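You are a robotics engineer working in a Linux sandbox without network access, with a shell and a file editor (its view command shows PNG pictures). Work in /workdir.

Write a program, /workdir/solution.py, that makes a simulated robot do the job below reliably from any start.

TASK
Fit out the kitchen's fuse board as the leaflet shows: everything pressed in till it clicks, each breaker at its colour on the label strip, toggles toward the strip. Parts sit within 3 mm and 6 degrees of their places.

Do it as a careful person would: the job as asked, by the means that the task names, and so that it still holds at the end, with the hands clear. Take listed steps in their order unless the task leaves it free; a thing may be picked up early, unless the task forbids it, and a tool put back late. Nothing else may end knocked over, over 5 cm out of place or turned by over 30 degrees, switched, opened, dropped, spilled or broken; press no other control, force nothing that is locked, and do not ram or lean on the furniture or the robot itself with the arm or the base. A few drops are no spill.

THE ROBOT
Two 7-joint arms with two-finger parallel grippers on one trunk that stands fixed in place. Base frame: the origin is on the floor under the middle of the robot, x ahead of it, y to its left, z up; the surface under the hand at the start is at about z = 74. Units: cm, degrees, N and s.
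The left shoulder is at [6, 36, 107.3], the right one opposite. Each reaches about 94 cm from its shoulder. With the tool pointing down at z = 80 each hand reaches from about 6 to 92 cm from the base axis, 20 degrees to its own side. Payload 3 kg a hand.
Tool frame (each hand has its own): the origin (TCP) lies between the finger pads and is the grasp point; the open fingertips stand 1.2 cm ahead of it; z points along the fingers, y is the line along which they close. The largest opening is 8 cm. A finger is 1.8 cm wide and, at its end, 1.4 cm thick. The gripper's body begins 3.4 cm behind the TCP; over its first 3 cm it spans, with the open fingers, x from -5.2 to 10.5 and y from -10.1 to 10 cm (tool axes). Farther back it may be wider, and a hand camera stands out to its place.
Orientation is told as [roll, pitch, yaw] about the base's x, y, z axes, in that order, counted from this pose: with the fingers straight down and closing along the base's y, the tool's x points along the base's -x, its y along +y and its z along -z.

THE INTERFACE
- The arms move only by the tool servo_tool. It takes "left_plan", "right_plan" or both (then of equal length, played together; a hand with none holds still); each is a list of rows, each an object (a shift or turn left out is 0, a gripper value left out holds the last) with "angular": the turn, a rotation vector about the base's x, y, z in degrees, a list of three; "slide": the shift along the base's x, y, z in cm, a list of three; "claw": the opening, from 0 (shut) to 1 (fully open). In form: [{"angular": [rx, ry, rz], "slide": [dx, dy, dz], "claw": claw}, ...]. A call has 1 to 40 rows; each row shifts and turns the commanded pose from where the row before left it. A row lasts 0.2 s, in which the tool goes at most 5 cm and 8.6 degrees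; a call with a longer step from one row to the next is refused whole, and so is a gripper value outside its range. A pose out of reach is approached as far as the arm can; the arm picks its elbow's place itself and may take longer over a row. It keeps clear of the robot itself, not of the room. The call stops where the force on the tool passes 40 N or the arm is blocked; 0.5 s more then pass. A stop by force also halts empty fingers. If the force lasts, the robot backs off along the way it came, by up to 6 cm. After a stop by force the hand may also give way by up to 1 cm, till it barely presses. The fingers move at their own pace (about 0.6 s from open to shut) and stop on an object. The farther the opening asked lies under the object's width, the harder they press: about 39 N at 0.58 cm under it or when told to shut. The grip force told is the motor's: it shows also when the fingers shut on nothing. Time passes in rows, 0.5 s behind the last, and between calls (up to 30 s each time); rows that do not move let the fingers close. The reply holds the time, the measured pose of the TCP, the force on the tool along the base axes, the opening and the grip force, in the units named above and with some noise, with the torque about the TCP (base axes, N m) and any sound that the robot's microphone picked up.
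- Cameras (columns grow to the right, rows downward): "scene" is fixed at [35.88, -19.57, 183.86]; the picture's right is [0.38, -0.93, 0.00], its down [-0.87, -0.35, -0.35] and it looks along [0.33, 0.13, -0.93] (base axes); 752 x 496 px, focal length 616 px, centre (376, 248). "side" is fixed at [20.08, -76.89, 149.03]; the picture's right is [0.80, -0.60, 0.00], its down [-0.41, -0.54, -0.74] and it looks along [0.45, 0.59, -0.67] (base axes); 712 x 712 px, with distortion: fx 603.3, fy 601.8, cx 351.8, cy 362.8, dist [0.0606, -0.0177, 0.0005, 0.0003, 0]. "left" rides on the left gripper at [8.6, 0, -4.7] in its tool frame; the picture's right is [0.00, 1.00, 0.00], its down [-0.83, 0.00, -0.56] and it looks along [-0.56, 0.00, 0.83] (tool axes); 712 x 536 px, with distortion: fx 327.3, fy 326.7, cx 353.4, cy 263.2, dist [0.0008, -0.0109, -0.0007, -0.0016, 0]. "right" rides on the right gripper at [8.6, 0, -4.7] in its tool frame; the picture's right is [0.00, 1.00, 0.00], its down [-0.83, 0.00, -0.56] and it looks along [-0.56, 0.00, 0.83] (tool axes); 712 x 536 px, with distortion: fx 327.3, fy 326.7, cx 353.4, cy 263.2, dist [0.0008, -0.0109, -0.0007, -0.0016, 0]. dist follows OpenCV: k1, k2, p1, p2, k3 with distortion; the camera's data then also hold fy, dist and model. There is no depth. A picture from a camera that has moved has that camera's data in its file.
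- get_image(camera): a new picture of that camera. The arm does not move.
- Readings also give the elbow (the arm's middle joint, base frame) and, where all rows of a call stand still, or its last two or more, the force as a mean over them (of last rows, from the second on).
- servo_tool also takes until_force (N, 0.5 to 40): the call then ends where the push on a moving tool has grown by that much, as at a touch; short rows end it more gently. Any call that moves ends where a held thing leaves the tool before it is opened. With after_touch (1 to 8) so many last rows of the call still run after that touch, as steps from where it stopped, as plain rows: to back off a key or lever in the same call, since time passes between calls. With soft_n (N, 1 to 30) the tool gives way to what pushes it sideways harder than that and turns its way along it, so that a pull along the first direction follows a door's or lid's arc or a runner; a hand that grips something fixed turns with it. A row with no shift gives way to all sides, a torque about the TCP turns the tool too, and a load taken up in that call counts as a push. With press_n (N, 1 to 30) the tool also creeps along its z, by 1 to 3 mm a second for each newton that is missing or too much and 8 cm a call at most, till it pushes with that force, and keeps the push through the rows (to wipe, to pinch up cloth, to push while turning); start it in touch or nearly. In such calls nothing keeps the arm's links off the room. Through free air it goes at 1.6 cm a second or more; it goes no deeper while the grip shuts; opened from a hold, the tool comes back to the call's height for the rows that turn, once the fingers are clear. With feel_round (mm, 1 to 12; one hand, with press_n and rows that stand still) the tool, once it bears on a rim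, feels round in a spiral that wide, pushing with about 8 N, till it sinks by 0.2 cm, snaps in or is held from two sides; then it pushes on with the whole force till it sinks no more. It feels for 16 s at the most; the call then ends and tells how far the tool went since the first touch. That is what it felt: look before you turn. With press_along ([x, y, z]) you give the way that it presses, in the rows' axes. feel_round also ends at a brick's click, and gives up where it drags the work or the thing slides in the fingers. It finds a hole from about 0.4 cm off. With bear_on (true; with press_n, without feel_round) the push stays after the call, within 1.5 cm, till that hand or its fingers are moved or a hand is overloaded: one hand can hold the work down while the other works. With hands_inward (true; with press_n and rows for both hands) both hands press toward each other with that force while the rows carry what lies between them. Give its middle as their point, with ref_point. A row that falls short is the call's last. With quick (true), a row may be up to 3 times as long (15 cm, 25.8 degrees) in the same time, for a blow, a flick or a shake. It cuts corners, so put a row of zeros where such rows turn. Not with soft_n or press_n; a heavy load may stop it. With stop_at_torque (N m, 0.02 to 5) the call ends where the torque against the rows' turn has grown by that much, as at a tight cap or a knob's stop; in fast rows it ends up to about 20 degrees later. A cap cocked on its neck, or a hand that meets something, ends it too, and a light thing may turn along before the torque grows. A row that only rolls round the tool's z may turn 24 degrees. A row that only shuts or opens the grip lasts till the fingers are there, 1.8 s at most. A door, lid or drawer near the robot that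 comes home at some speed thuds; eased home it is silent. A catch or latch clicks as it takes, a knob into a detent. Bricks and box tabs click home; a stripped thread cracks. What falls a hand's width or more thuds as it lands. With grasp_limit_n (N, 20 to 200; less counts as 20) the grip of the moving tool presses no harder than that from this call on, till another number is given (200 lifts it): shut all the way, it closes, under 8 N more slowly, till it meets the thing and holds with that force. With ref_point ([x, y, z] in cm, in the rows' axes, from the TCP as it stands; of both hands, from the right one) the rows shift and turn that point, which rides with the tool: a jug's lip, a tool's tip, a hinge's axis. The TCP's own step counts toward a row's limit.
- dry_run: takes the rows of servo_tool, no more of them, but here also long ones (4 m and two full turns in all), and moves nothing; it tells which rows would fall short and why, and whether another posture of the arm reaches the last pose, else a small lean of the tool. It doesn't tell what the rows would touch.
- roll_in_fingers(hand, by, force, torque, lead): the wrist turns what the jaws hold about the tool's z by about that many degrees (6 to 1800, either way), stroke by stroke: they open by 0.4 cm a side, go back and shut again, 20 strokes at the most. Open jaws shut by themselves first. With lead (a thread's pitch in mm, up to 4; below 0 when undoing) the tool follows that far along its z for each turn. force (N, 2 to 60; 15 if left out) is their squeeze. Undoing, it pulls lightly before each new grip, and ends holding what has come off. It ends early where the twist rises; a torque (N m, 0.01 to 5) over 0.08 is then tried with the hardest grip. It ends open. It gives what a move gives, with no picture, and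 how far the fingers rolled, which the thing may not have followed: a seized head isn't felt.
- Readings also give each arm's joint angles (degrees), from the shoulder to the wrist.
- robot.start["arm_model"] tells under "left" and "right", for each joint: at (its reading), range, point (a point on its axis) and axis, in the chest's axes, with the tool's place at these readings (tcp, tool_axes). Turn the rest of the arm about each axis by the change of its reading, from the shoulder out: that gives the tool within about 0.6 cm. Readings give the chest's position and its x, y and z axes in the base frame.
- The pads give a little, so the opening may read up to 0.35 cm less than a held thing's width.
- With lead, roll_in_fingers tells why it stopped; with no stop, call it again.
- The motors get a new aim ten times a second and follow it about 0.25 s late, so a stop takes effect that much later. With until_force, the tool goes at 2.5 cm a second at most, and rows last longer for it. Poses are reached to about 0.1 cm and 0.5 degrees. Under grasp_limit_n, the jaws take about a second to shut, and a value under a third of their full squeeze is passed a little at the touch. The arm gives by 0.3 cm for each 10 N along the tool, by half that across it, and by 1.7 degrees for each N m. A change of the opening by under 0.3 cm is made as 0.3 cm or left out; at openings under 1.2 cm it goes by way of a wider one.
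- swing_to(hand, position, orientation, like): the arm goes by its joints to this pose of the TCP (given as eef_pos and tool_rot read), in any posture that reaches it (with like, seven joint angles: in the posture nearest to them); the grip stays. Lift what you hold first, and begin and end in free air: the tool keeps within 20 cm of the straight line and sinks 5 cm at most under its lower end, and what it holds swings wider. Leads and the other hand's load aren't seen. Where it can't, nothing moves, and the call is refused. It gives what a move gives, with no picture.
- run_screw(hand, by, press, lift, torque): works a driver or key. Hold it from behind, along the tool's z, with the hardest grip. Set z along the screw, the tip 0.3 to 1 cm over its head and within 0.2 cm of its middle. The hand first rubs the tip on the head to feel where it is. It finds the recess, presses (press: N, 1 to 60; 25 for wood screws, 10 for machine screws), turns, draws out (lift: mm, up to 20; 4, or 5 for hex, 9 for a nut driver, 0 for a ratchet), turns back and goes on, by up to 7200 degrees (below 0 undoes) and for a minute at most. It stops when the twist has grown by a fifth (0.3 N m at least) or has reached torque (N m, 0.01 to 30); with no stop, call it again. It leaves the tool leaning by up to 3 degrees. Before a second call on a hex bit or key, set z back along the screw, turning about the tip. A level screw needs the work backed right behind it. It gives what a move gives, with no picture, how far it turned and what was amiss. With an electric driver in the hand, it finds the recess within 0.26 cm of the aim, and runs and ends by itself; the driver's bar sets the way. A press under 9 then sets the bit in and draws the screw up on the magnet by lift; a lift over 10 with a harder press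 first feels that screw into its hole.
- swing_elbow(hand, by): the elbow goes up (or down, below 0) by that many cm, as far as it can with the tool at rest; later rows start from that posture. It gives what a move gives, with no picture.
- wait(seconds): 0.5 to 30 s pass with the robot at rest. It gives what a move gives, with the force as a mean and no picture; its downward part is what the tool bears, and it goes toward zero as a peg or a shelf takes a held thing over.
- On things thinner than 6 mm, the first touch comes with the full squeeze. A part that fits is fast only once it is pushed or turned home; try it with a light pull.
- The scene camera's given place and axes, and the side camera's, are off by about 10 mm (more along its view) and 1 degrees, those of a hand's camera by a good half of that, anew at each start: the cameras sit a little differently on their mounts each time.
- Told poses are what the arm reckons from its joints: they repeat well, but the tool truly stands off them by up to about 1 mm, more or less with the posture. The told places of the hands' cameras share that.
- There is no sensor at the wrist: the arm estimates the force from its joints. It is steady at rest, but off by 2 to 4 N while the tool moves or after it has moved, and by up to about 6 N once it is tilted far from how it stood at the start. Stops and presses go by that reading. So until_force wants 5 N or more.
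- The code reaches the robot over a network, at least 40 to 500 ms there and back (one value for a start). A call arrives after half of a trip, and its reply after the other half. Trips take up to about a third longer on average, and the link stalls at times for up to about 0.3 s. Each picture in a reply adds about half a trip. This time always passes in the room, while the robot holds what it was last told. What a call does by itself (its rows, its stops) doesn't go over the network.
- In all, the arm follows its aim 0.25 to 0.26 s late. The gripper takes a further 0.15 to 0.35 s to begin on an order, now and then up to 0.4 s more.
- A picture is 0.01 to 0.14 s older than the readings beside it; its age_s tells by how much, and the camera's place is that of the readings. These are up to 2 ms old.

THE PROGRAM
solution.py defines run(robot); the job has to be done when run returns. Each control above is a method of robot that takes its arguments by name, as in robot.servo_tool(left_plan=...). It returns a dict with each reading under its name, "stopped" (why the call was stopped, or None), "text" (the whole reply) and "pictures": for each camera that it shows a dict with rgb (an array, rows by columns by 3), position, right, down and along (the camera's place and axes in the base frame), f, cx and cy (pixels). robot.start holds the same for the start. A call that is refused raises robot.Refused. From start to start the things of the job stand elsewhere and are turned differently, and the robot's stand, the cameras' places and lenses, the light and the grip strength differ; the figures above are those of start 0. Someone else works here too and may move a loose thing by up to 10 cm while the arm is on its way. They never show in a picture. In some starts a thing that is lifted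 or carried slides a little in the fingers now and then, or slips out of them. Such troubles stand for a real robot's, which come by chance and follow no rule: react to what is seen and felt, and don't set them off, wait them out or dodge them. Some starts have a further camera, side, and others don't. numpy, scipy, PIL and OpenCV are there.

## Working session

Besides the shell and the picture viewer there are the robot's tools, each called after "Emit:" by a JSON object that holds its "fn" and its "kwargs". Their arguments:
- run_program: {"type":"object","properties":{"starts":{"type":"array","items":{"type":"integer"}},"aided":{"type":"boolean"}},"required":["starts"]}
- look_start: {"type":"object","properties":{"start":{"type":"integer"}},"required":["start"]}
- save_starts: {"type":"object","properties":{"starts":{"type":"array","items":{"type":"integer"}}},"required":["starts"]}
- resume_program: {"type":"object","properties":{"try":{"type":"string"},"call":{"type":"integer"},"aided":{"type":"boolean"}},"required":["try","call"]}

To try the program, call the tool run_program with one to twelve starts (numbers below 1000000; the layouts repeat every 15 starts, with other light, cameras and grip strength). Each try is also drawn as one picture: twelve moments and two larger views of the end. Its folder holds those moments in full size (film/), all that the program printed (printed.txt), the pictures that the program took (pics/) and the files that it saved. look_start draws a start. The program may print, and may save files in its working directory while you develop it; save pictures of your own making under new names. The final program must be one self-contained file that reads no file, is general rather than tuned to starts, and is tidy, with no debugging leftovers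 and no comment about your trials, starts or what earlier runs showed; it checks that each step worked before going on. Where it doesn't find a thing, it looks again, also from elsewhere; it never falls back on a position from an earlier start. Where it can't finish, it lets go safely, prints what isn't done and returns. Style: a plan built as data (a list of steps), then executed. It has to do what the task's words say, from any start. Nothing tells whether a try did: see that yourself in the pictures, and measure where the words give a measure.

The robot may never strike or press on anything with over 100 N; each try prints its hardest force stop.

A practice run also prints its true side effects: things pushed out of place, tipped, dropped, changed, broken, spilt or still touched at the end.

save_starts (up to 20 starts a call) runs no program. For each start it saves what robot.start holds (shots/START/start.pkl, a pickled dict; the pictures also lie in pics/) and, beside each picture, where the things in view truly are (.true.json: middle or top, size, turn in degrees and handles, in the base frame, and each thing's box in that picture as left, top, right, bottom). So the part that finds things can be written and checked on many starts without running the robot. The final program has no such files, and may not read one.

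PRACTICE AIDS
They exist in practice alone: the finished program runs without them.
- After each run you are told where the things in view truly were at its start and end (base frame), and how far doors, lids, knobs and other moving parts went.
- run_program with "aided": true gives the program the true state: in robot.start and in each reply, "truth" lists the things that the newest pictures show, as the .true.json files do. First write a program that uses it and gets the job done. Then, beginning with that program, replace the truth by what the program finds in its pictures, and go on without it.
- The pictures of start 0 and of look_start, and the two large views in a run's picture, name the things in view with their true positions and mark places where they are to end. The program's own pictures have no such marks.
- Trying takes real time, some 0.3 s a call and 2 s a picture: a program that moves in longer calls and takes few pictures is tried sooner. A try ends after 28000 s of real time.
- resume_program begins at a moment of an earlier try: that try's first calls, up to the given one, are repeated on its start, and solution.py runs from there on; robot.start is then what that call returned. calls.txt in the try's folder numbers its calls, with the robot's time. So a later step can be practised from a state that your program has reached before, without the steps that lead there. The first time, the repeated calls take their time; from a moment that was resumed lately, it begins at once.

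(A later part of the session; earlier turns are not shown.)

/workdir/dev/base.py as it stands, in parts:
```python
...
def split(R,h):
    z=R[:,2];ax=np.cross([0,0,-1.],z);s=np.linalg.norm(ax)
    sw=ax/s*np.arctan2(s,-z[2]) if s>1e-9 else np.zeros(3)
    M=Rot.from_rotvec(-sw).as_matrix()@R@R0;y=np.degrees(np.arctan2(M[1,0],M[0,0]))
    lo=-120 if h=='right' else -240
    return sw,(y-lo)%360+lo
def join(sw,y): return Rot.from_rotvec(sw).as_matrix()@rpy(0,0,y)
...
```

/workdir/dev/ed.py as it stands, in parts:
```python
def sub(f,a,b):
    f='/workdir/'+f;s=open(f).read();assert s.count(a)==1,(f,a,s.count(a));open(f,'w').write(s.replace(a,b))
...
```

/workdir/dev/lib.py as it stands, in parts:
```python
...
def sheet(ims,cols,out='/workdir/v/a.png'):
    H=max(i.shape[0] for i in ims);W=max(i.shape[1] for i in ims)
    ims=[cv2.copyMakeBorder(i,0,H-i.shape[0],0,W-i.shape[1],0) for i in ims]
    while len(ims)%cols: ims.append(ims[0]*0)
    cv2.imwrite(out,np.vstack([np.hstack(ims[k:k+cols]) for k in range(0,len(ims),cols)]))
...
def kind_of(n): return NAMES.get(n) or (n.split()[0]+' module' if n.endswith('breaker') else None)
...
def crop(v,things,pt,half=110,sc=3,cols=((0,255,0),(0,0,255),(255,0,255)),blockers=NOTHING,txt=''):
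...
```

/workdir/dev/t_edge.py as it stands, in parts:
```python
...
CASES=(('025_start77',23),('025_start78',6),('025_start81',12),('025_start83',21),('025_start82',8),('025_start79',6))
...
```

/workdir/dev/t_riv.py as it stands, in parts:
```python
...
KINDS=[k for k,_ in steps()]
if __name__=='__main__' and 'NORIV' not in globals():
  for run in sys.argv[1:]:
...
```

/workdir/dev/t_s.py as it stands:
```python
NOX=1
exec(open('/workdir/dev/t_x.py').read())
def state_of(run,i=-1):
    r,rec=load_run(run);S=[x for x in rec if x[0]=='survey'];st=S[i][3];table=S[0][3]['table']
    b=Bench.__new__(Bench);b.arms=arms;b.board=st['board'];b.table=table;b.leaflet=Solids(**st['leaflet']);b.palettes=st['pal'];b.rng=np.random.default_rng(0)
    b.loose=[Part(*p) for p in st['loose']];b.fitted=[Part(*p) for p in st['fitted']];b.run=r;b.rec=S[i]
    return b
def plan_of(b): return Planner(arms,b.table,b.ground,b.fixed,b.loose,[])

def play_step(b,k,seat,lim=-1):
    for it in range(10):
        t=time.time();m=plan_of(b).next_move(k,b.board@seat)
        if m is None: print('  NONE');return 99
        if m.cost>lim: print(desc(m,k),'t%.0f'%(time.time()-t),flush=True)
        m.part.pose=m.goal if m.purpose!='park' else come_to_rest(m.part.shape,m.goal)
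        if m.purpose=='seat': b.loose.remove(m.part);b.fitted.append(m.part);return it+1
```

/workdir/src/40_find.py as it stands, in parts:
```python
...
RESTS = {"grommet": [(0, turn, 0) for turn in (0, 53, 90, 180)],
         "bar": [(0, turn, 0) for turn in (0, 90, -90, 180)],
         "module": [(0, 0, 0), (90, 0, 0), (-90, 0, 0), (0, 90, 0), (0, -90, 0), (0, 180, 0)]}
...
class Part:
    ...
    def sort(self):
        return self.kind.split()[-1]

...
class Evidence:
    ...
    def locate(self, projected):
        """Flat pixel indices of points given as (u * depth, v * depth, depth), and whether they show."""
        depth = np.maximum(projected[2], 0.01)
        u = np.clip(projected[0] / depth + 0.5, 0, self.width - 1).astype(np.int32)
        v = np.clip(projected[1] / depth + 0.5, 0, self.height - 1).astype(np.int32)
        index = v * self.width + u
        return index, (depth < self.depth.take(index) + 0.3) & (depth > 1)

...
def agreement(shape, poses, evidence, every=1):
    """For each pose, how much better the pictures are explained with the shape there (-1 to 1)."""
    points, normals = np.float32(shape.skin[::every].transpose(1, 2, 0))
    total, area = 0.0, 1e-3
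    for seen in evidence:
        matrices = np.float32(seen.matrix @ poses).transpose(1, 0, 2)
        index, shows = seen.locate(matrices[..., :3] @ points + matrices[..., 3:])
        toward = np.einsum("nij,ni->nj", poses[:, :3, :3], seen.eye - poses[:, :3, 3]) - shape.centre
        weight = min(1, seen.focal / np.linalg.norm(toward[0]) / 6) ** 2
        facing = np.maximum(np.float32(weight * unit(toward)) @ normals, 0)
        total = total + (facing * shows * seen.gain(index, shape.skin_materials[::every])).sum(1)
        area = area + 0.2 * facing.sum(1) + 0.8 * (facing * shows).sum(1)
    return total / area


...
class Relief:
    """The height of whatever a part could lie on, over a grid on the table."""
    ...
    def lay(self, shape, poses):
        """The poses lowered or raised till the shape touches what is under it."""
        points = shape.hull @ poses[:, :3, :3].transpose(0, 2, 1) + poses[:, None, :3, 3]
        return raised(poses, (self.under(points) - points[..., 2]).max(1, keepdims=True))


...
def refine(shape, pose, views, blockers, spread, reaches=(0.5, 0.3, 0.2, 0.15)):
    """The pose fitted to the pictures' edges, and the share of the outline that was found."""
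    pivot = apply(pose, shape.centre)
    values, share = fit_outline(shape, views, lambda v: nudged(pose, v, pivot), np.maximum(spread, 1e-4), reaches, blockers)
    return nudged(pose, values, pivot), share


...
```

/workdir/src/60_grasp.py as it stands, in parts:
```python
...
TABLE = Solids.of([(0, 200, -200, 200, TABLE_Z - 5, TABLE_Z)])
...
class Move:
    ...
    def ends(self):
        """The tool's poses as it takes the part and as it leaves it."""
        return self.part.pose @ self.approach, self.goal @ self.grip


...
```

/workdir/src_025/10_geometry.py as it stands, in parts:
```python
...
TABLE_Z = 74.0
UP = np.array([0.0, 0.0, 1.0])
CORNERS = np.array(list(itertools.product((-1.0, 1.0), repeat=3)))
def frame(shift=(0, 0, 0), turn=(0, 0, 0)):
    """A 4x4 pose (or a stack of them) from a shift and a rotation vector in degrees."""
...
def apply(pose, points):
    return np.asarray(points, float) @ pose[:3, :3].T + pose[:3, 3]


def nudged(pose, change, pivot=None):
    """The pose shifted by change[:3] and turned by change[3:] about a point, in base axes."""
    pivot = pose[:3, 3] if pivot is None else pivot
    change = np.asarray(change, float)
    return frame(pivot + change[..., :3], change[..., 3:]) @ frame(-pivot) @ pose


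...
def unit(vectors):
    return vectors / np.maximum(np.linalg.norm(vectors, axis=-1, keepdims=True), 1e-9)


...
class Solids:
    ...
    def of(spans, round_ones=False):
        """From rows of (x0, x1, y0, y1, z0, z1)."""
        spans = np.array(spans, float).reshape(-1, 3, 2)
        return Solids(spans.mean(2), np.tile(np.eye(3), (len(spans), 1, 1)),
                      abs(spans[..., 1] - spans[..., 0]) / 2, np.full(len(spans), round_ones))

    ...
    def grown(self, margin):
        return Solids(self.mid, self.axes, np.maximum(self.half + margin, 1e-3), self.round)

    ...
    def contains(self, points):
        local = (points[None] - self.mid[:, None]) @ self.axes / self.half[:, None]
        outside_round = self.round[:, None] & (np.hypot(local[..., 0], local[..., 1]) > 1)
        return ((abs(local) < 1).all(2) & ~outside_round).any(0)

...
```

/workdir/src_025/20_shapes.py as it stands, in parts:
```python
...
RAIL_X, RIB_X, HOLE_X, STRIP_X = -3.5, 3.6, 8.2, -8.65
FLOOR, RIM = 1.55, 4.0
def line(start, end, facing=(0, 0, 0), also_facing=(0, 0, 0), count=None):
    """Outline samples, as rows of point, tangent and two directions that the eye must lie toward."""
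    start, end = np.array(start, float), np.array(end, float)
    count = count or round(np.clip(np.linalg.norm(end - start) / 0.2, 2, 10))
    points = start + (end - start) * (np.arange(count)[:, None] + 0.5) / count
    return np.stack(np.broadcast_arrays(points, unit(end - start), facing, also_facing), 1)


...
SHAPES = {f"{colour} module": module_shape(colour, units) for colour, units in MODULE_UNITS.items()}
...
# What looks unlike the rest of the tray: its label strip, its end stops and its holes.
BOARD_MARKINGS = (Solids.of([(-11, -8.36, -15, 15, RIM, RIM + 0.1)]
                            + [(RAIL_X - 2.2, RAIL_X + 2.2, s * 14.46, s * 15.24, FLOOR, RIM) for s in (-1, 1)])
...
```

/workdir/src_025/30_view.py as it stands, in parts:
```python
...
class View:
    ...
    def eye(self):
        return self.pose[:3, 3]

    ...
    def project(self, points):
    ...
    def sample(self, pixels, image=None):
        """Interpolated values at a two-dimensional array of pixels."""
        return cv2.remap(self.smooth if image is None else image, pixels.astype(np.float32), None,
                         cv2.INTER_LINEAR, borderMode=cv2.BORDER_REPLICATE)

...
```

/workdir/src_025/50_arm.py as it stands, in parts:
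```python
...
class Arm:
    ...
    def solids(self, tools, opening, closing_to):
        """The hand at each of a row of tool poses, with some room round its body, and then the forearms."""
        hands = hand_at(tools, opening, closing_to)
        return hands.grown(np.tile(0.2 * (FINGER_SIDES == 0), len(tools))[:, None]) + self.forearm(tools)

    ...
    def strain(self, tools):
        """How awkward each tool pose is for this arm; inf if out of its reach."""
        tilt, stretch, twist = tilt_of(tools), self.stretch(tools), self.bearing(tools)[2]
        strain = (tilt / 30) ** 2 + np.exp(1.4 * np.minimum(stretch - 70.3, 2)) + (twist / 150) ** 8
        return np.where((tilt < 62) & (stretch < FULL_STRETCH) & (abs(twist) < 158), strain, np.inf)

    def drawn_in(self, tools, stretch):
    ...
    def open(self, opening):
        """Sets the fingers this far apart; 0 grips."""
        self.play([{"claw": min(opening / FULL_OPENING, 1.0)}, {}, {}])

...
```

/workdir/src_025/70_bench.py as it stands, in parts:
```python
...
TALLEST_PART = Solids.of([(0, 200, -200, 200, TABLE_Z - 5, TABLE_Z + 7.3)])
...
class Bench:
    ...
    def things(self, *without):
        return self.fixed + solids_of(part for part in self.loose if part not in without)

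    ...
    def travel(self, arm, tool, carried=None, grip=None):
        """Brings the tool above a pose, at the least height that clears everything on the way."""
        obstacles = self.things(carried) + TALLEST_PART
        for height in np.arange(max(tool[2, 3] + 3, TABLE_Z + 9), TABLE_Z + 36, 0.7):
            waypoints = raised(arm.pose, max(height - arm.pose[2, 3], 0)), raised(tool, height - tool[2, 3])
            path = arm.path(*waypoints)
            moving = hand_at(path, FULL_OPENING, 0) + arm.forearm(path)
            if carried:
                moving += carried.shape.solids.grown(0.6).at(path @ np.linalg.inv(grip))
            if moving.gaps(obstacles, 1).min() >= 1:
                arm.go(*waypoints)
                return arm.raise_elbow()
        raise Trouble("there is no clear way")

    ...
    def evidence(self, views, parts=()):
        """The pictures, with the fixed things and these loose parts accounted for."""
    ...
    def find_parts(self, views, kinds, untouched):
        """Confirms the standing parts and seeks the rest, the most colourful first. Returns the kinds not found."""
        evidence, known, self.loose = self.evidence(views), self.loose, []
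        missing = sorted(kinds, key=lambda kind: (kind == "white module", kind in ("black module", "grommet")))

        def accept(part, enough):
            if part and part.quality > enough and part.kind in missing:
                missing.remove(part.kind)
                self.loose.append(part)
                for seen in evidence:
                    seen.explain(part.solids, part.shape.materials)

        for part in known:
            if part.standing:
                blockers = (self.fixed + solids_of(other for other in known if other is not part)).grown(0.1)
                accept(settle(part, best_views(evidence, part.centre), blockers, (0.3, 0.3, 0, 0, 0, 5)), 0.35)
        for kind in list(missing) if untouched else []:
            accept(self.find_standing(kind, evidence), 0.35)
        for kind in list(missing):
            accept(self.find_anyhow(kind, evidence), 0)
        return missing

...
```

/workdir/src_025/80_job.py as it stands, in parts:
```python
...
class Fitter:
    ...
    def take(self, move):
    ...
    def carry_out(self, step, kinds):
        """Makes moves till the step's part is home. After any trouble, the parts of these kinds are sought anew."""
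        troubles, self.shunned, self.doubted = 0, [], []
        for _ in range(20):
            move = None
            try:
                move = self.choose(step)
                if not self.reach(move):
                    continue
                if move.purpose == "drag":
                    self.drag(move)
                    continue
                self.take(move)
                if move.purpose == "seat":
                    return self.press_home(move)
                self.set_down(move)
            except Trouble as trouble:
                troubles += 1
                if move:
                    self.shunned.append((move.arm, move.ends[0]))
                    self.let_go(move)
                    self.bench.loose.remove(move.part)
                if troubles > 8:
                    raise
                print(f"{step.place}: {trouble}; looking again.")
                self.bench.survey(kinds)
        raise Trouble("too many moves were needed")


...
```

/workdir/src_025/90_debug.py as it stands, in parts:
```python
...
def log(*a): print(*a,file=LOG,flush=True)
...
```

View /workdir/v/a.png

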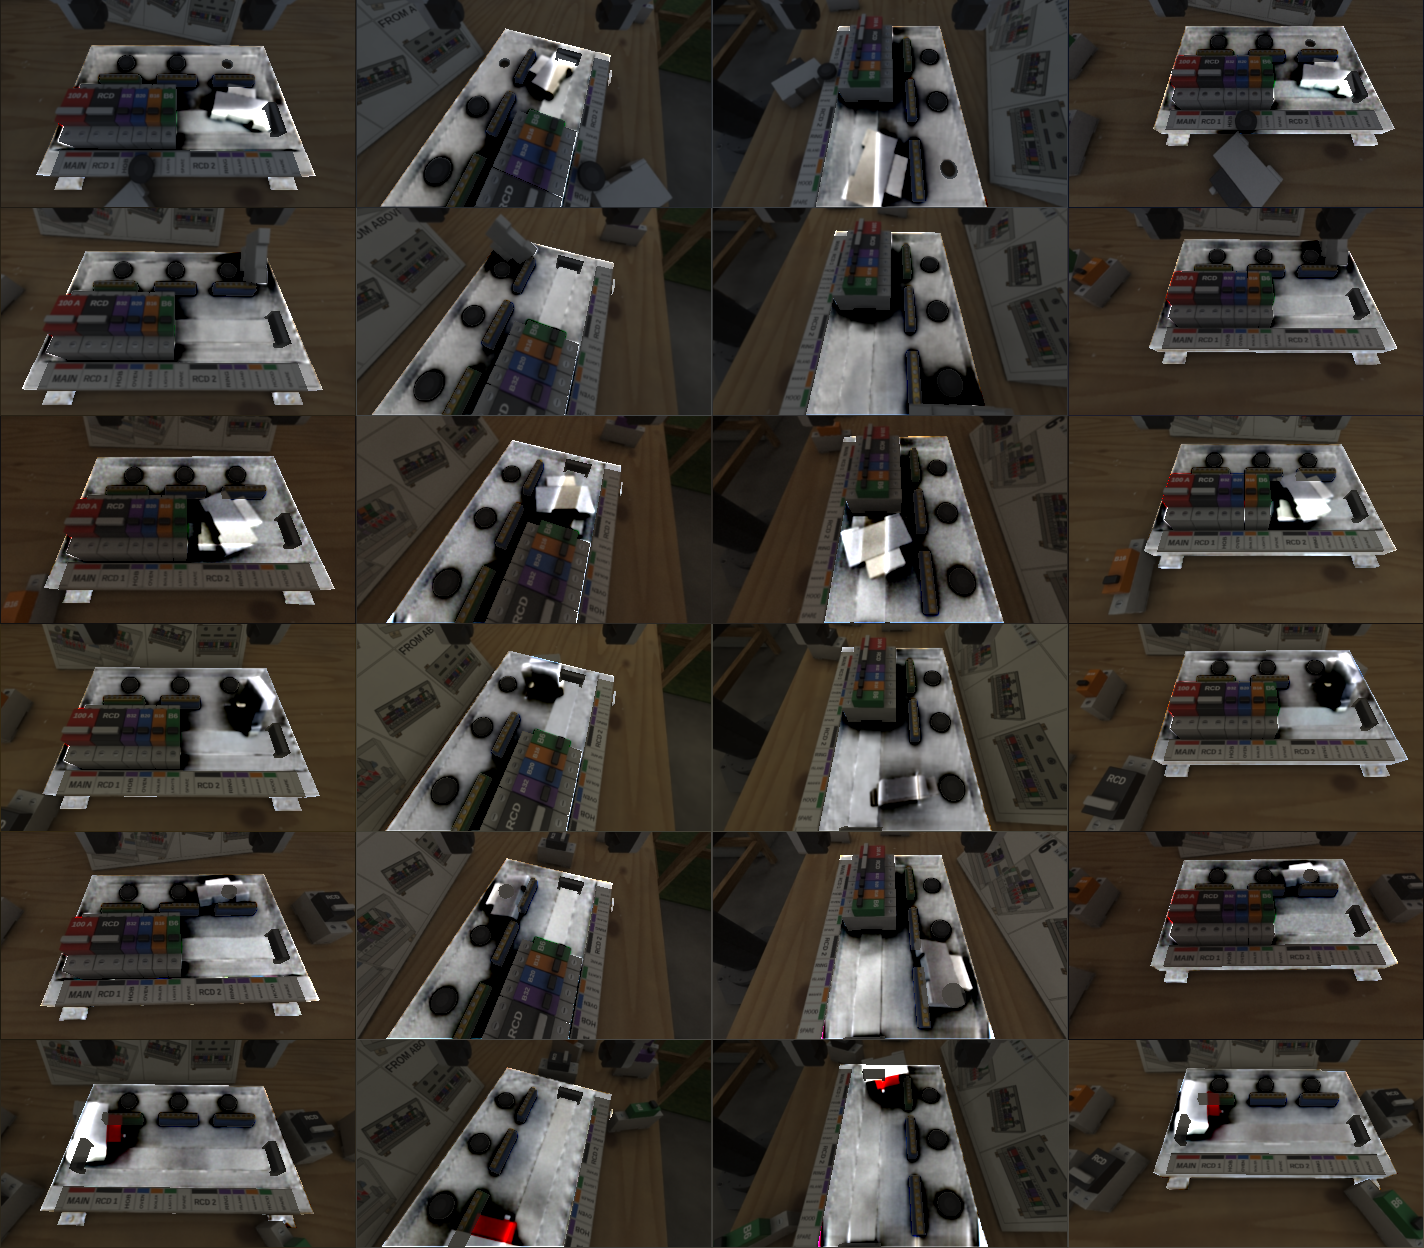

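```bash
cd /workdir; export OMP_NUM_THREADS=1; python3 - <<'E'
exec(open('dev/ed.py').read())
sub('src/20_shapes.py','Solids.of([(-11, -8.36, -15, 15, RIM, RIM + 0.1)]','Solids.of([(STRIP_X - 0.3, STRIP_X + 0.3, -15, 15, RIM, RIM + 0.1)]')
sub('src/70_bench.py','''        obstacles = self.things(carried) + TALLEST_PART
        for height in np.arange(max(tool[2, 3] + 3, TABLE_Z + 9), TABLE_Z + 36, 0.7):''','''        obstacles = self.things(carried) + (TABLE if carried else TALLEST_PART)
        for height in np.arange(tool[2, 3] + 3, TABLE_Z + 36, 0.7):''')
sub('src/80_job.py','''                    self.shunned.append((move.arm, move.ends[0]))
''','''                    self.shunned += [(move.arm, tool) for tool in move.ends[:1 if move.purpose == "seat" else 2]]
''')
sub('src/50_arm.py','''        strain = (tilt / 30) ** 2 + np.exp(1.4 * np.minimum(stretch - 70.3, 2)) + (twist / 150) ** 8
''','''        strain = (tilt / 30) ** 2 + np.exp(1.4 * np.minimum(stretch - 70.3, 2)) + (twist / 150) ** 8
        strain += (np.maximum(50 - stretch, 0) * tilt / 150) ** 2
''')
E
cat > dev/t_es.py <<'E'
NOE=1
exec(open('/workdir/dev/t_edge.py').read())
def edge_field(e,sig):
    v=e.view;H,W=e.depth.shape
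    g=np.log(v.sample(v.project(e.eye+cv2.resize(e.rays,(2*W,2*H)))).mean(2)+.03);g=cv2.GaussianBlur(g,(0,0),1.0)
    gx,gy=(cv2.Sobel(g,-1,*d)/8 for d in((1,0),(0,1)))
    thin=cv2.Canny(np.int16(gx*1e4),np.int16(gy*1e4),60,120,L2gradient=True)>0
    z=(gx+1j*gy)**2;z=thin*z/(abs(z)+.01**2)
    z=z.reshape(H,2,W,2).sum((1,3))/2
    known=ndimage.binary_dilation(abs(cv2.Laplacian(100/np.maximum(e.depth,1),-1))>1e-3,iterations=1)
    z=z*(1-KN*known)
    return [np.complex64(ndimage.gaussian_filter(z,s)*s*2.5) for s in sig],thin
KN=1
def rim_of(shape):
    o=shape.outline[::3];P,T=o[:,0],o[:,1]
    N=np.array([s*a for a in np.eye(3) for s in(1,-1)])
    # outward directions that leave the solid
    keep=~shape.core.grown(.0).contains(P);out=np.zeros((len(P),3))
    d=np.array([[~shape.solids.contains(P+.1*(a+b)) for b in N] for a in N])
    C=np.array([c for c in itertools.product((-1,0,1),repeat=3) if np.abs(c).sum()==2],float)
    for c in C:
        m=(abs(T@c)<.1)&shape.solids.contains(P+.1*c);out[m]-=c
    ok=np.linalg.norm(out,axis=1)>.1
    return P[ok],T[ok],unit(out[ok])
def eag(rim,poses,ev,k):
    P,T,N=map(np.float32,rim);tot=0;ar=1e-3
    ax=abs(T).argmax(1)
    for seen in ev:
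        M=np.float32(seen.matrix@poses).transpose(1,0,2);pr=M[...,:3]@P.T+M[...,3:]
        index,shows=seen.locate(pr)
        c=pr.mean(2,keepdims=True);t=(M[0,:,:3]+1j*M[1,:,:3])-(c[0]+1j*c[1])/c[2]*M[2,:,:3];t=-np.conj(t*t)/(abs(t)**2+1e-6)
        toward=unit(np.einsum("nij,ni->nj",poses[:,:3,:3],seen.eye-poses[:,:3,3])-P.mean(0))
        w=(np.float32(toward)@N.T>-.45)
        tot=tot+(w*shows*(seen.F[k].take(index)*t[:,ax]).real).sum(1);ar=ar+(w*(.2+.8*shows)).sum(1)
    return tot/ar
if __name__=='__main__' and 'NOM' not in globals():
  shape=SHAPES['white module'];rim=rim_of(shape);print(len(rim[0]),len(shape.hull));ims=[];rng=np.random.default_rng(0)
  for run,j in CASES[:5]:
    b=state_of(run,j);b.loose=[p for p in b.loose if not(p.kind=='white module' and not p.standing)];V=[rv(b.run,d) for d in b.rec[1]][:14];t0=time.time()
    T=[t for v in V for t in v.truth if kind_of(t['name'])=='white module' and -34<t['centre'][1]<0]
    ev=[b.evidence([V[i]],b.loose)[0] for i in (3,4,5,6,10,12)]
    for e in ev: e.F,thin=edge_field(e,(3,1.2))
    relief=Relief(b.table[0],b.ground+b.things());best=[]
    for it in range(30):
        n=4000;rest=np.array(RESTS['module'])[rng.choice([0,1,2,1,2,1,2,3,4,5],n)]
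        poses=frame(turn=rng.normal(size=(n,3))*15)@frame(turn=rng.uniform(-180,180,(n,1))*UP)@frame(turn=rest)
        poses[:,:3,3]=apply(b.board,rng.uniform((-10,-16,0),(10,16,0),(n,3)))-poses[:,:3,:3]@shape.centre
        poses=relief.lay(shape,poses);s=eag(rim,poses,ev,0);best.append(poses[np.argsort(-s)[:10]])
    poses=np.concatenate(best);t1=time.time()
    for size in np.geomspace(1,.15,12):
        ch=rng.normal(size=(len(poses),24,6))*(.6,.6,.4,8,8,8)*size*(np.arange(24)>0)[:,None]
        tr=nudged(poses[:,None],ch,(poses[:,:3,:3]@shape.centre+poses[:,:3,3])[:,None]).reshape(-1,4,4)
        m=(eag(rim,tr,ev,int(size<.45))+AG*agreement(shape,tr,ev,4) if (AG:=.5) else 0).reshape(len(poses),-1)
        poses=tr[24*np.arange(len(poses))+m.argmax(1)][np.argsort(-m.max(1))][:max(6,len(poses)*3//4)]
    print(run,T[:1] and (T[0]['centre'],T[0]['tilt']),'t %.0f %.0f'%(t1-t0,time.time()-t1))
    for p,m_ in zip(poses[:4],np.sort(m.max(1))[::-1]):
        q,sh=refine(shape,p,[e.view for e in ev],b.things().grown(.1),(.3,.3,.3,5,5,5));print('   ',apply(q,shape.centre).round(1),q[2,:3].round(2),'m%.2f share %.2f ag %.2f'%(m_,sh,agreement(shape,q[None],ev)[0]))
    q,sh=refine(shape,poses[0],[e.view for e in ev],b.things().grown(.1),(.3,.3,.3,5,5,5))
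    ims+=[crop(V[i],[(shape,q)],apply(q,shape.centre),half=80,sc=2) for i in(4,5)]
  sheet(ims,4)
E
python3 dev/t_es.py
```

```text
128 325
025_start77 [] t 5 0
    [ 73.7 -27.1  77.1] [ 0.06 -0.99 -0.14] m0.34 share 0.68 ag 0.01
    [ 73.8 -27.2  77. ] [-0.02  0.99 -0.12] m0.32 share 0.57 ag 0.01
    [ 84.4 -24.4  77. ] [ 0.15  0.78 -0.61] m0.21 share 0.16 ag -0.16
    [ 84.7 -20.1  77.7] [-0.57  0.58 -0.58] m0.16 share 0.23 ag -0.27
025_start78 [] t 4 0
    [ 82.5 -30.   80.2] [-0.63 -0.02 -0.78] m0.44 share 0.56 ag 0.25
    [ 87.3 -32.7  80.3] [-0.56  0.44 -0.7 ] m0.43 share 0.23 ag 0.17
    [ 85.8 -33.4  81.3] [-0.44  0.47 -0.77] m0.41 share 0.42 ag 0.02
    [ 84.7 -31.6  81.6] [ 0.73 -0.3  -0.61] m0.40 share 0.28 ag 0.21
025_start81 [] t 4 0
    [88.6 -8.7 80.9] [-0.65 -0.63 -0.43] m0.29 share 0.35 ag -0.16
    [ 72.7 -23.5  78.6] [0.46 0.82 0.32] m0.26 share 0.29 ag 0.00
    [ 72.7 -23.4  79.1] [0.49 0.83 0.26] m0.26 share 0.32 ag -0.00
    [88.3 -6.7 82.3] [-0.28 -0.59  0.76] m0.24 share 0.28 ag -0.14
025_start83 [] t 5 0
    [87.8 -1.1 80.6] [-0.13 -0.49  0.86] m0.43 share 0.48 ag -0.03
    [87.5 -0.6 79.7] [-0.13 -0.71  0.7 ] m0.40 share 0.40 ag -0.12
    [86.  -2.9 77.6] [-0.81 -0.03 -0.58] m0.39 share 0.35 ag -0.13
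    [87.4 -1.4 80.2] [-0.02 -0.64  0.76] m0.38 share 0.46 ag -0.11
025_start82 [] t 5 0
    [88.6 -7.9 82. ] [-0.7   0.68  0.22] m0.36 share 0.42 ag -0.14
    [ 81.7 -24.3  78.5] [-0.18  0.96 -0.2 ] m0.35 share 0.54 ag 0.18
    [88.6 -5.2 81.7] [ 0.67  0.57 -0.47] m0.33 share 0.39 ag -0.09
    [ 82.9 -24.6  78.2] [-0.58 -0.77  0.27] m0.33 share 0.29 ag 0.10
```

View /workdir/v/a.png

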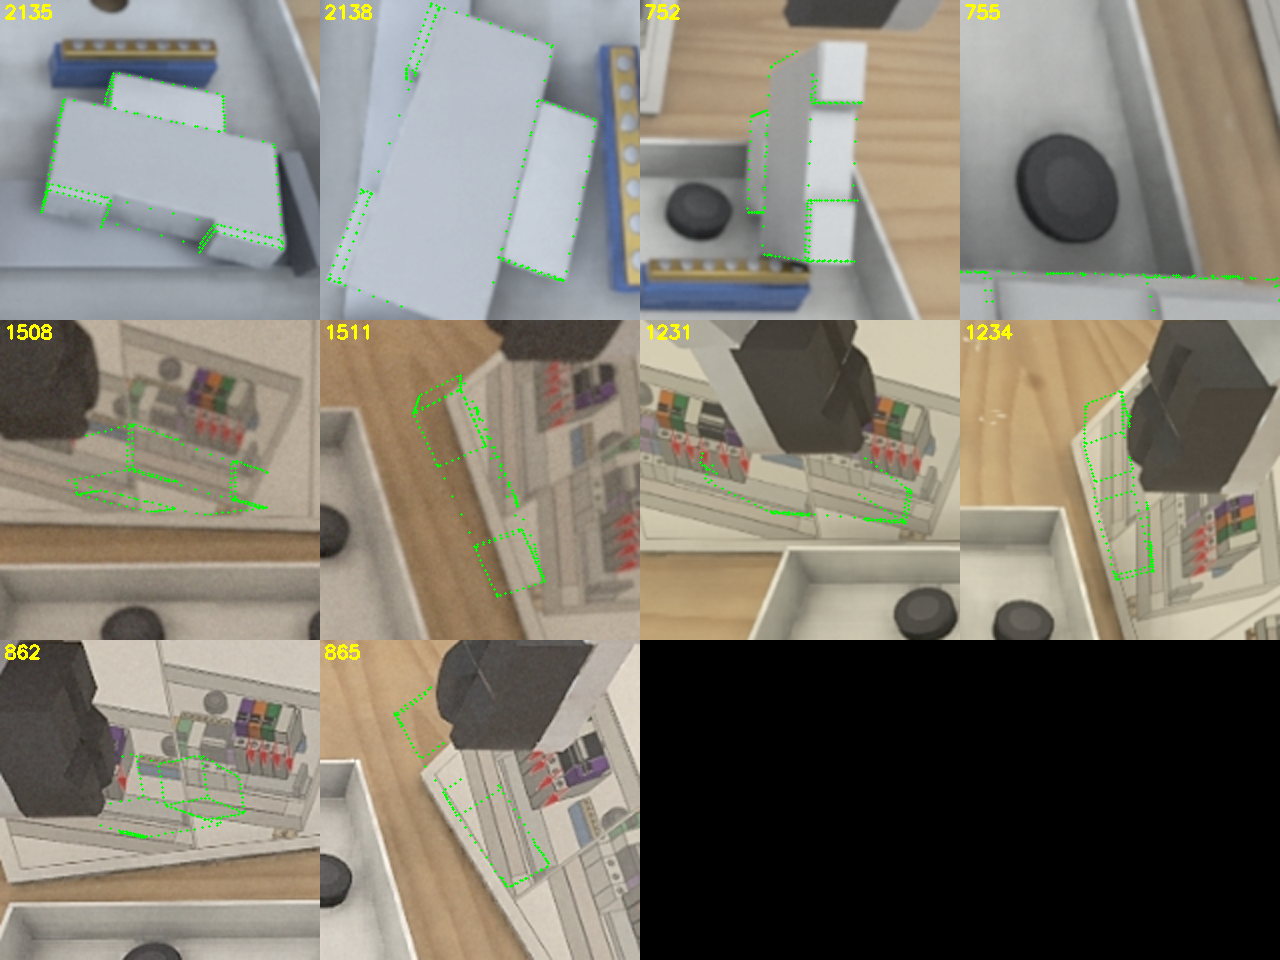

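```bash
cd /workdir; export OMP_NUM_THREADS=1; cat > dev/t_es.py <<'E'
NOE=1
exec(open('/workdir/dev/t_edge.py').read())
PAR=dict(KN=1,AG=1.,S0=3,S1=1.2,N=30,LO=60,SAT=.01,BL=1.0,SEED=0,VIS=0,KEEP=10,AG0=0);PAR.update((a.split('=')[0],eval(a.split('=')[1])) for a in sys.argv[1:]);globals().update(PAR)
def edge_field(e,sig):
    v=e.view;H,W=e.depth.shape
    g=np.log(v.sample(v.project(e.eye+e.rays)).mean(2)+.03)
    gx,gy=(cv2.Sobel(g,-1,*d)/16 for d in((1,0),(0,1)))
    thin=cv2.Canny(np.int16(gx*1e4),np.int16(gy*1e4),LO,2*LO,L2gradient=True)>0
    z=(gx+1j*gy)**2;z=thin*z/(abs(z)+SAT**2)
    known=ndimage.binary_dilation((abs(cv2.Laplacian(100/np.maximum(e.depth,1),-1))>1e-3)*KN|(e.explained==1))
    z=z*~known
    return [np.complex64(ndimage.gaussian_filter(z,s)*s*2.5) for s in sig]
def rim_of(shape):
    o=shape.outline;w=np.linalg.norm(np.diff(o[:,0],axis=0),axis=1).clip(0,.8)
    o=o[np.flatnonzero(np.diff(np.cumsum(w)//1.2))]
    return o[:,0],o[:,1]
def rim_of(shape):
    R=[]
    for mid,half in zip(shape.solids.mid,shape.solids.half):
        for a,b in itertools.combinations(CORNERS,2):
            if (a!=b).sum()==1 and (n:=round(np.linalg.norm((a-b)*half)/1.0)):
                o=line(mid+a*half,mid+b*half,(a+b)/2,count=n)
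                if VIS: o=o[~np.any([shape.solids.contains(o[:,0]+.05*(2*np.eye(3)[k]*(a+b)/2-(a+b)/2)) for k in np.flatnonzero(a+b)],0)]
                R.append(o)
    o=np.concatenate(R);return o[:,0],o[:,1],unit(o[:,2])
def eag(rim,poses,ev,k):
    P,T,N=map(np.float32,rim);tot=0;ar=1e-3
    for seen in ev:
        M=np.float32(seen.matrix@poses).transpose(1,0,2);pr=M[...,:3]@P.T+M[...,3:]
        index,shows=seen.locate(pr);d=M[...,:3]@T.T;t=d[:2]*pr[2]-pr[:2]*d[2];t=(t[1]+1j*t[0])**2
        w=1
        if VIS>1:
            toward=unit(np.einsum("nij,ni->nj",poses[:,:3,:3],seen.eye-poses[:,:3,3])-P.mean(0));w=(np.float32(toward)@N.T>-.45)
        tot=tot+(w*shows*(seen.F[k].take(index)*t).real/(abs(t)+1)).sum(1);ar=ar+(w*(.5+.5*shows)).sum(1)
    return tot/ar
TRUE={'025_start77':(73.7,-27.1,77.1),'025_start78':(82.5,-30,80.2),'025_start81':(72.7,-23.5,78.6),'025_start82':(81.7,-24.3,78.5)}
shape=SHAPES['white module'];rim=rim_of(shape);print(len(rim[0]),len(shape.hull));ims=[];rng=np.random.default_rng(SEED)
for run,j in CASES[:5]:
    b=state_of(run,j);b.loose=[p for p in b.loose if not(p.kind=='white module' and not p.standing)];V=[rv(b.run,d) for d in b.rec[1]][:14];t0=time.time()
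    ev=[b.evidence([V[i]],b.loose)[0] for i in (3,4,5,6,10,11,12,13)]
    for e in ev: e.F=edge_field(e,(S0,S1))
    relief=Relief(b.table[0],b.ground+b.things());best=[]
    for it in range(N):
        n=4000;rest=np.array(RESTS['module'])[rng.choice(6,n)]
        poses=frame(turn=rng.normal(size=(n,3))*15)@frame(turn=rng.uniform(-180,180,(n,1))*UP)@frame(turn=rest)
        poses[:,:3,3]=apply(b.board,rng.uniform((-10,-16,0),(10,16,0),(n,3)))-poses[:,:3,:3]@shape.centre
        poses=relief.lay(shape,poses);s=eag(rim,poses,ev,0)+(AG0 and AG0*agreement(shape,poses,ev,8));best.append(poses[np.argsort(-s)[:KEEP]])
    poses=np.concatenate(best);t1=time.time()
    for size in np.geomspace(1,.15,12):
        ch=rng.normal(size=(len(poses),24,6))*(.6,.6,.4,8,8,8)*size*(np.arange(24)>0)[:,None]
        tr=nudged(poses[:,None],ch,(poses[:,:3,:3]@shape.centre+poses[:,:3,3])[:,None]).reshape(-1,4,4)
        m=(eag(rim,tr,ev,int(size<.45))+AG*agreement(shape,tr,ev,4)).reshape(len(poses),-1)
        poses=tr[24*np.arange(len(poses))+m.argmax(1)][np.argsort(-m.max(1))][:max(6,len(poses)*3//4)]
    out=[]
    for p,m_ in zip(poses[:4],np.sort(m.max(1))[::-1]):
        q,sh=refine(shape,p,[e.view for e in ev],b.things().grown(.1),(.3,.3,.3,5,5,5));out.append('%s m%.2f s%.2f a%.2f'%(apply(q,shape.centre).round(1),m_,sh,agreement(shape,q[None],ev)[0]))
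    print(run[-2:],'t %.0f %.0f'%(t1-t0,time.time()-t1),' | '.join(out))
    q,sh=refine(shape,poses[0],[e.view for e in ev],b.things().grown(.1),(.3,.3,.3,5,5,5))
    ims+=[crop(V[i],[(shape,q)],apply(q,shape.centre),half=80,sc=2) for i in(4,5)]
sheet(ims,4)
E
python3 dev/t_es.py VIS=0 > /tmp/a.txt & python3 dev/t_es.py VIS=1; wait; cat /tmp/a.txt;  python3 dev/t_es.py VIS=2 KN=0 > /tmp/a.txt & (sleep 3; python3 dev/t_es.py VIS=2); wait; cat /tmp/a.txt
```

```text
72 325
77 t 5 1 [ 73.8 -27.2  77.2] m0.28 s0.51 a0.01 | [ 73.8 -27.2  77.3] m0.28 s0.47 a-0.00 | [ 74.  -27.2  77.4] m0.25 s0.31 a-0.02 | [ 73.9 -27.2  77.7] m0.24 s0.43 a-0.02
78 t 4 1 [ 85.1 -34.6  80.2] m0.33 s0.28 a0.01 | [ 82.7 -30.6  83.1] m0.33 s0.20 a0.02 | [ 84.3 -33.5  79.5] m0.32 s0.27 a-0.07 | [ 85.4 -30.5  80.8] m0.28 s0.23 a0.01
81 t 4 1 [ 72.6 -23.2  78.9] m0.34 s0.56 a0.02 | [ 72.5 -23.2  79. ] m0.33 s0.53 a0.02 | [ 72.5 -23.2  78.9] m0.32 s0.55 a0.02 | [ 72.5 -23.2  78.9] m0.32 s0.54 a0.02
83 t 4 1 [ 76.2 -27.8  79.8] m0.33 s0.51 a0.04 | [ 76.3 -27.8  79.7] m0.29 s0.52 a0.04 | [ 77.2 -30.5  80.1] m0.21 s0.27 a0.08 | [ 78.  -31.1  79.2] m0.16 s0.20 a0.05
82 t 4 1 [ 82.  -24.5  77.5] m0.43 s0.46 a0.15 | [ 81.7 -24.4  78. ] m0.38 s0.36 a0.17 | [ 80.6 -24.9  79.9] m0.35 s0.22 a0.25 | [ 81.9 -24.2  78.8] m0.35 s0.45 a0.15
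120 325
77 t 5 1 [ 73.9 -27.3  76.9] m0.29 s0.37 a-0.01 | [ 73.9 -27.1  77.6] m0.28 s0.30 a-0.02 | [ 73.9 -27.2  77.3] m0.27 s0.35 a-0.01 | [ 73.9 -27.2  77.7] m0.27 s0.44 a-0.02
78 t 5 1 [ 82.4 -30.3  82.4] m0.23 s0.17 a0.08 | [ 80.6 -29.4  81.2] m0.21 s0.25 a0.07 | [ 81.2 -30.8  81.1] m0.20 s0.27 a-0.00 | [ 85.  -33.6  81.2] m0.16 s0.29 a0.03
81 t 5 1 [ 72.6 -23.3  78.9] m0.33 s0.54 a0.02 | [ 72.6 -23.4  78.8] m0.32 s0.49 a0.02 | [ 72.6 -23.4  78.7] m0.31 s0.53 a0.02 | [ 72.6 -23.3  78.9] m0.30 s0.48 a0.02
83 t 5 1 [ 76.2 -27.8  79.8] m0.30 s0.52 a0.04 | [ 76.2 -28.9  80. ] m0.10 s0.20 a0.01 | [ 75.5 -28.5  80.6] m0.09 s0.19 a-0.01 | [ 75.7 -28.3  81. ] m0.09 s0.20 a-0.02
82 t 5 1 [ 81.3 -26.3  78.8] m0.43 s0.25 a0.23 | [ 82.  -24.4  77.4] m0.41 s0.42 a0.15 | [ 81.7 -24.4  78.3] m0.39 s0.34 a0.15 | [ 81.5 -24.3  78.6] m0.39 s0.45 a0.18
72 325
77 t 5 1 [ 73.8 -27.2  77.1] m0.44 s0.54 a0.01 | [ 73.8 -27.2  77.1] m0.43 s0.54 a0.01 | [ 73.8 -27.2  77.1] m0.43 s0.52 a0.01 | [ 73.8 -27.1  77.1] m0.43 s0.56 a0.01
78 t 4 1 [ 83.5 -31.8  78.9] m0.37 s0.20 a0.20 | [ 82.5 -30.2  80.4] m0.37 s0.20 a0.22 | [ 84.  -34.1  79.9] m0.37 s0.23 a-0.09 | [ 84.  -33.5  79.7] m0.33 s0.36 a-0.13
81 t 4 1 [ 72.6 -23.2  78.9] m0.45 s0.57 a0.02 | [ 72.6 -23.3  78.9] m0.44 s0.60 a0.02 | [ 72.5 -23.2  78.9] m0.44 s0.54 a0.02 | [ 72.6 -23.3  78.9] m0.44 s0.63 a0.02
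83 t 4 1 [ 76.2 -27.8  79.8] m0.39 s0.53 a0.04 | [ 76.3 -27.9  79.7] m0.31 s0.50 a0.04 | [ 74.4 -28.   80.2] m0.27 s0.39 a-0.01 | [ 75.5 -30.4  80.7] m0.16 s0.27 a0.00
82 t 4 1 [ 81.5 -24.4  78.1] m0.56 s0.69 a0.20 | [ 81.5 -24.4  78.1] m0.56 s0.70 a0.20 | [ 81.5 -24.3  78.1] m0.56 s0.70 a0.20 | [ 81.6 -24.4  78.1] m0.55 s0.70 a0.20
72 325
77 t 5 1 [ 73.8 -27.2  77. ] m0.53 s0.52 a0.01 | [ 73.8 -27.2  77.1] m0.53 s0.52 a0.01 | [ 73.7 -27.2  77. ] m0.53 s0.51 a0.01 | [ 73.8 -27.2  77.1] m0.53 s0.54 a0.01
78 t 4 1 [ 83.5 -31.7  79.6] m0.55 s0.24 a0.30 | [ 85.3 -32.4  80.9] m0.48 s0.16 a0.21 | [ 84.8 -13.6  78. ] m0.25 s0.25 a-0.12 | [82.8 -8.  79.8] m0.24 s0.30 a-0.08
81 t 4 1 [ 72.6 -23.3  78.9] m0.57 s0.63 a0.02 | [ 72.6 -23.3  78.9] m0.57 s0.57 a0.02 | [ 72.5 -23.2  78.9] m0.56 s0.54 a0.02 | [ 72.6 -23.3  78.9] m0.56 s0.63 a0.02
83 t 4 1 [ 76.2 -27.8  79.8] m0.50 s0.52 a0.05 | [ 76.2 -27.6  79.9] m0.36 s0.38 a0.04 | [ 74.4 -28.   80.2] m0.33 s0.40 a-0.01 | [ 84.2 -20.9  79.9] m0.25 s0.37 a-0.06
82 t 4 1 [ 81.6 -24.4  78.1] m0.83 s0.65 a0.20 | [ 81.6 -24.3  78.1] m0.80 s0.70 a0.21 | [ 81.5 -24.4  78.1] m0.79 s0.69 a0.20 | [ 81.5 -24.4  78.1] m0.77 s0.69 a0.20
```

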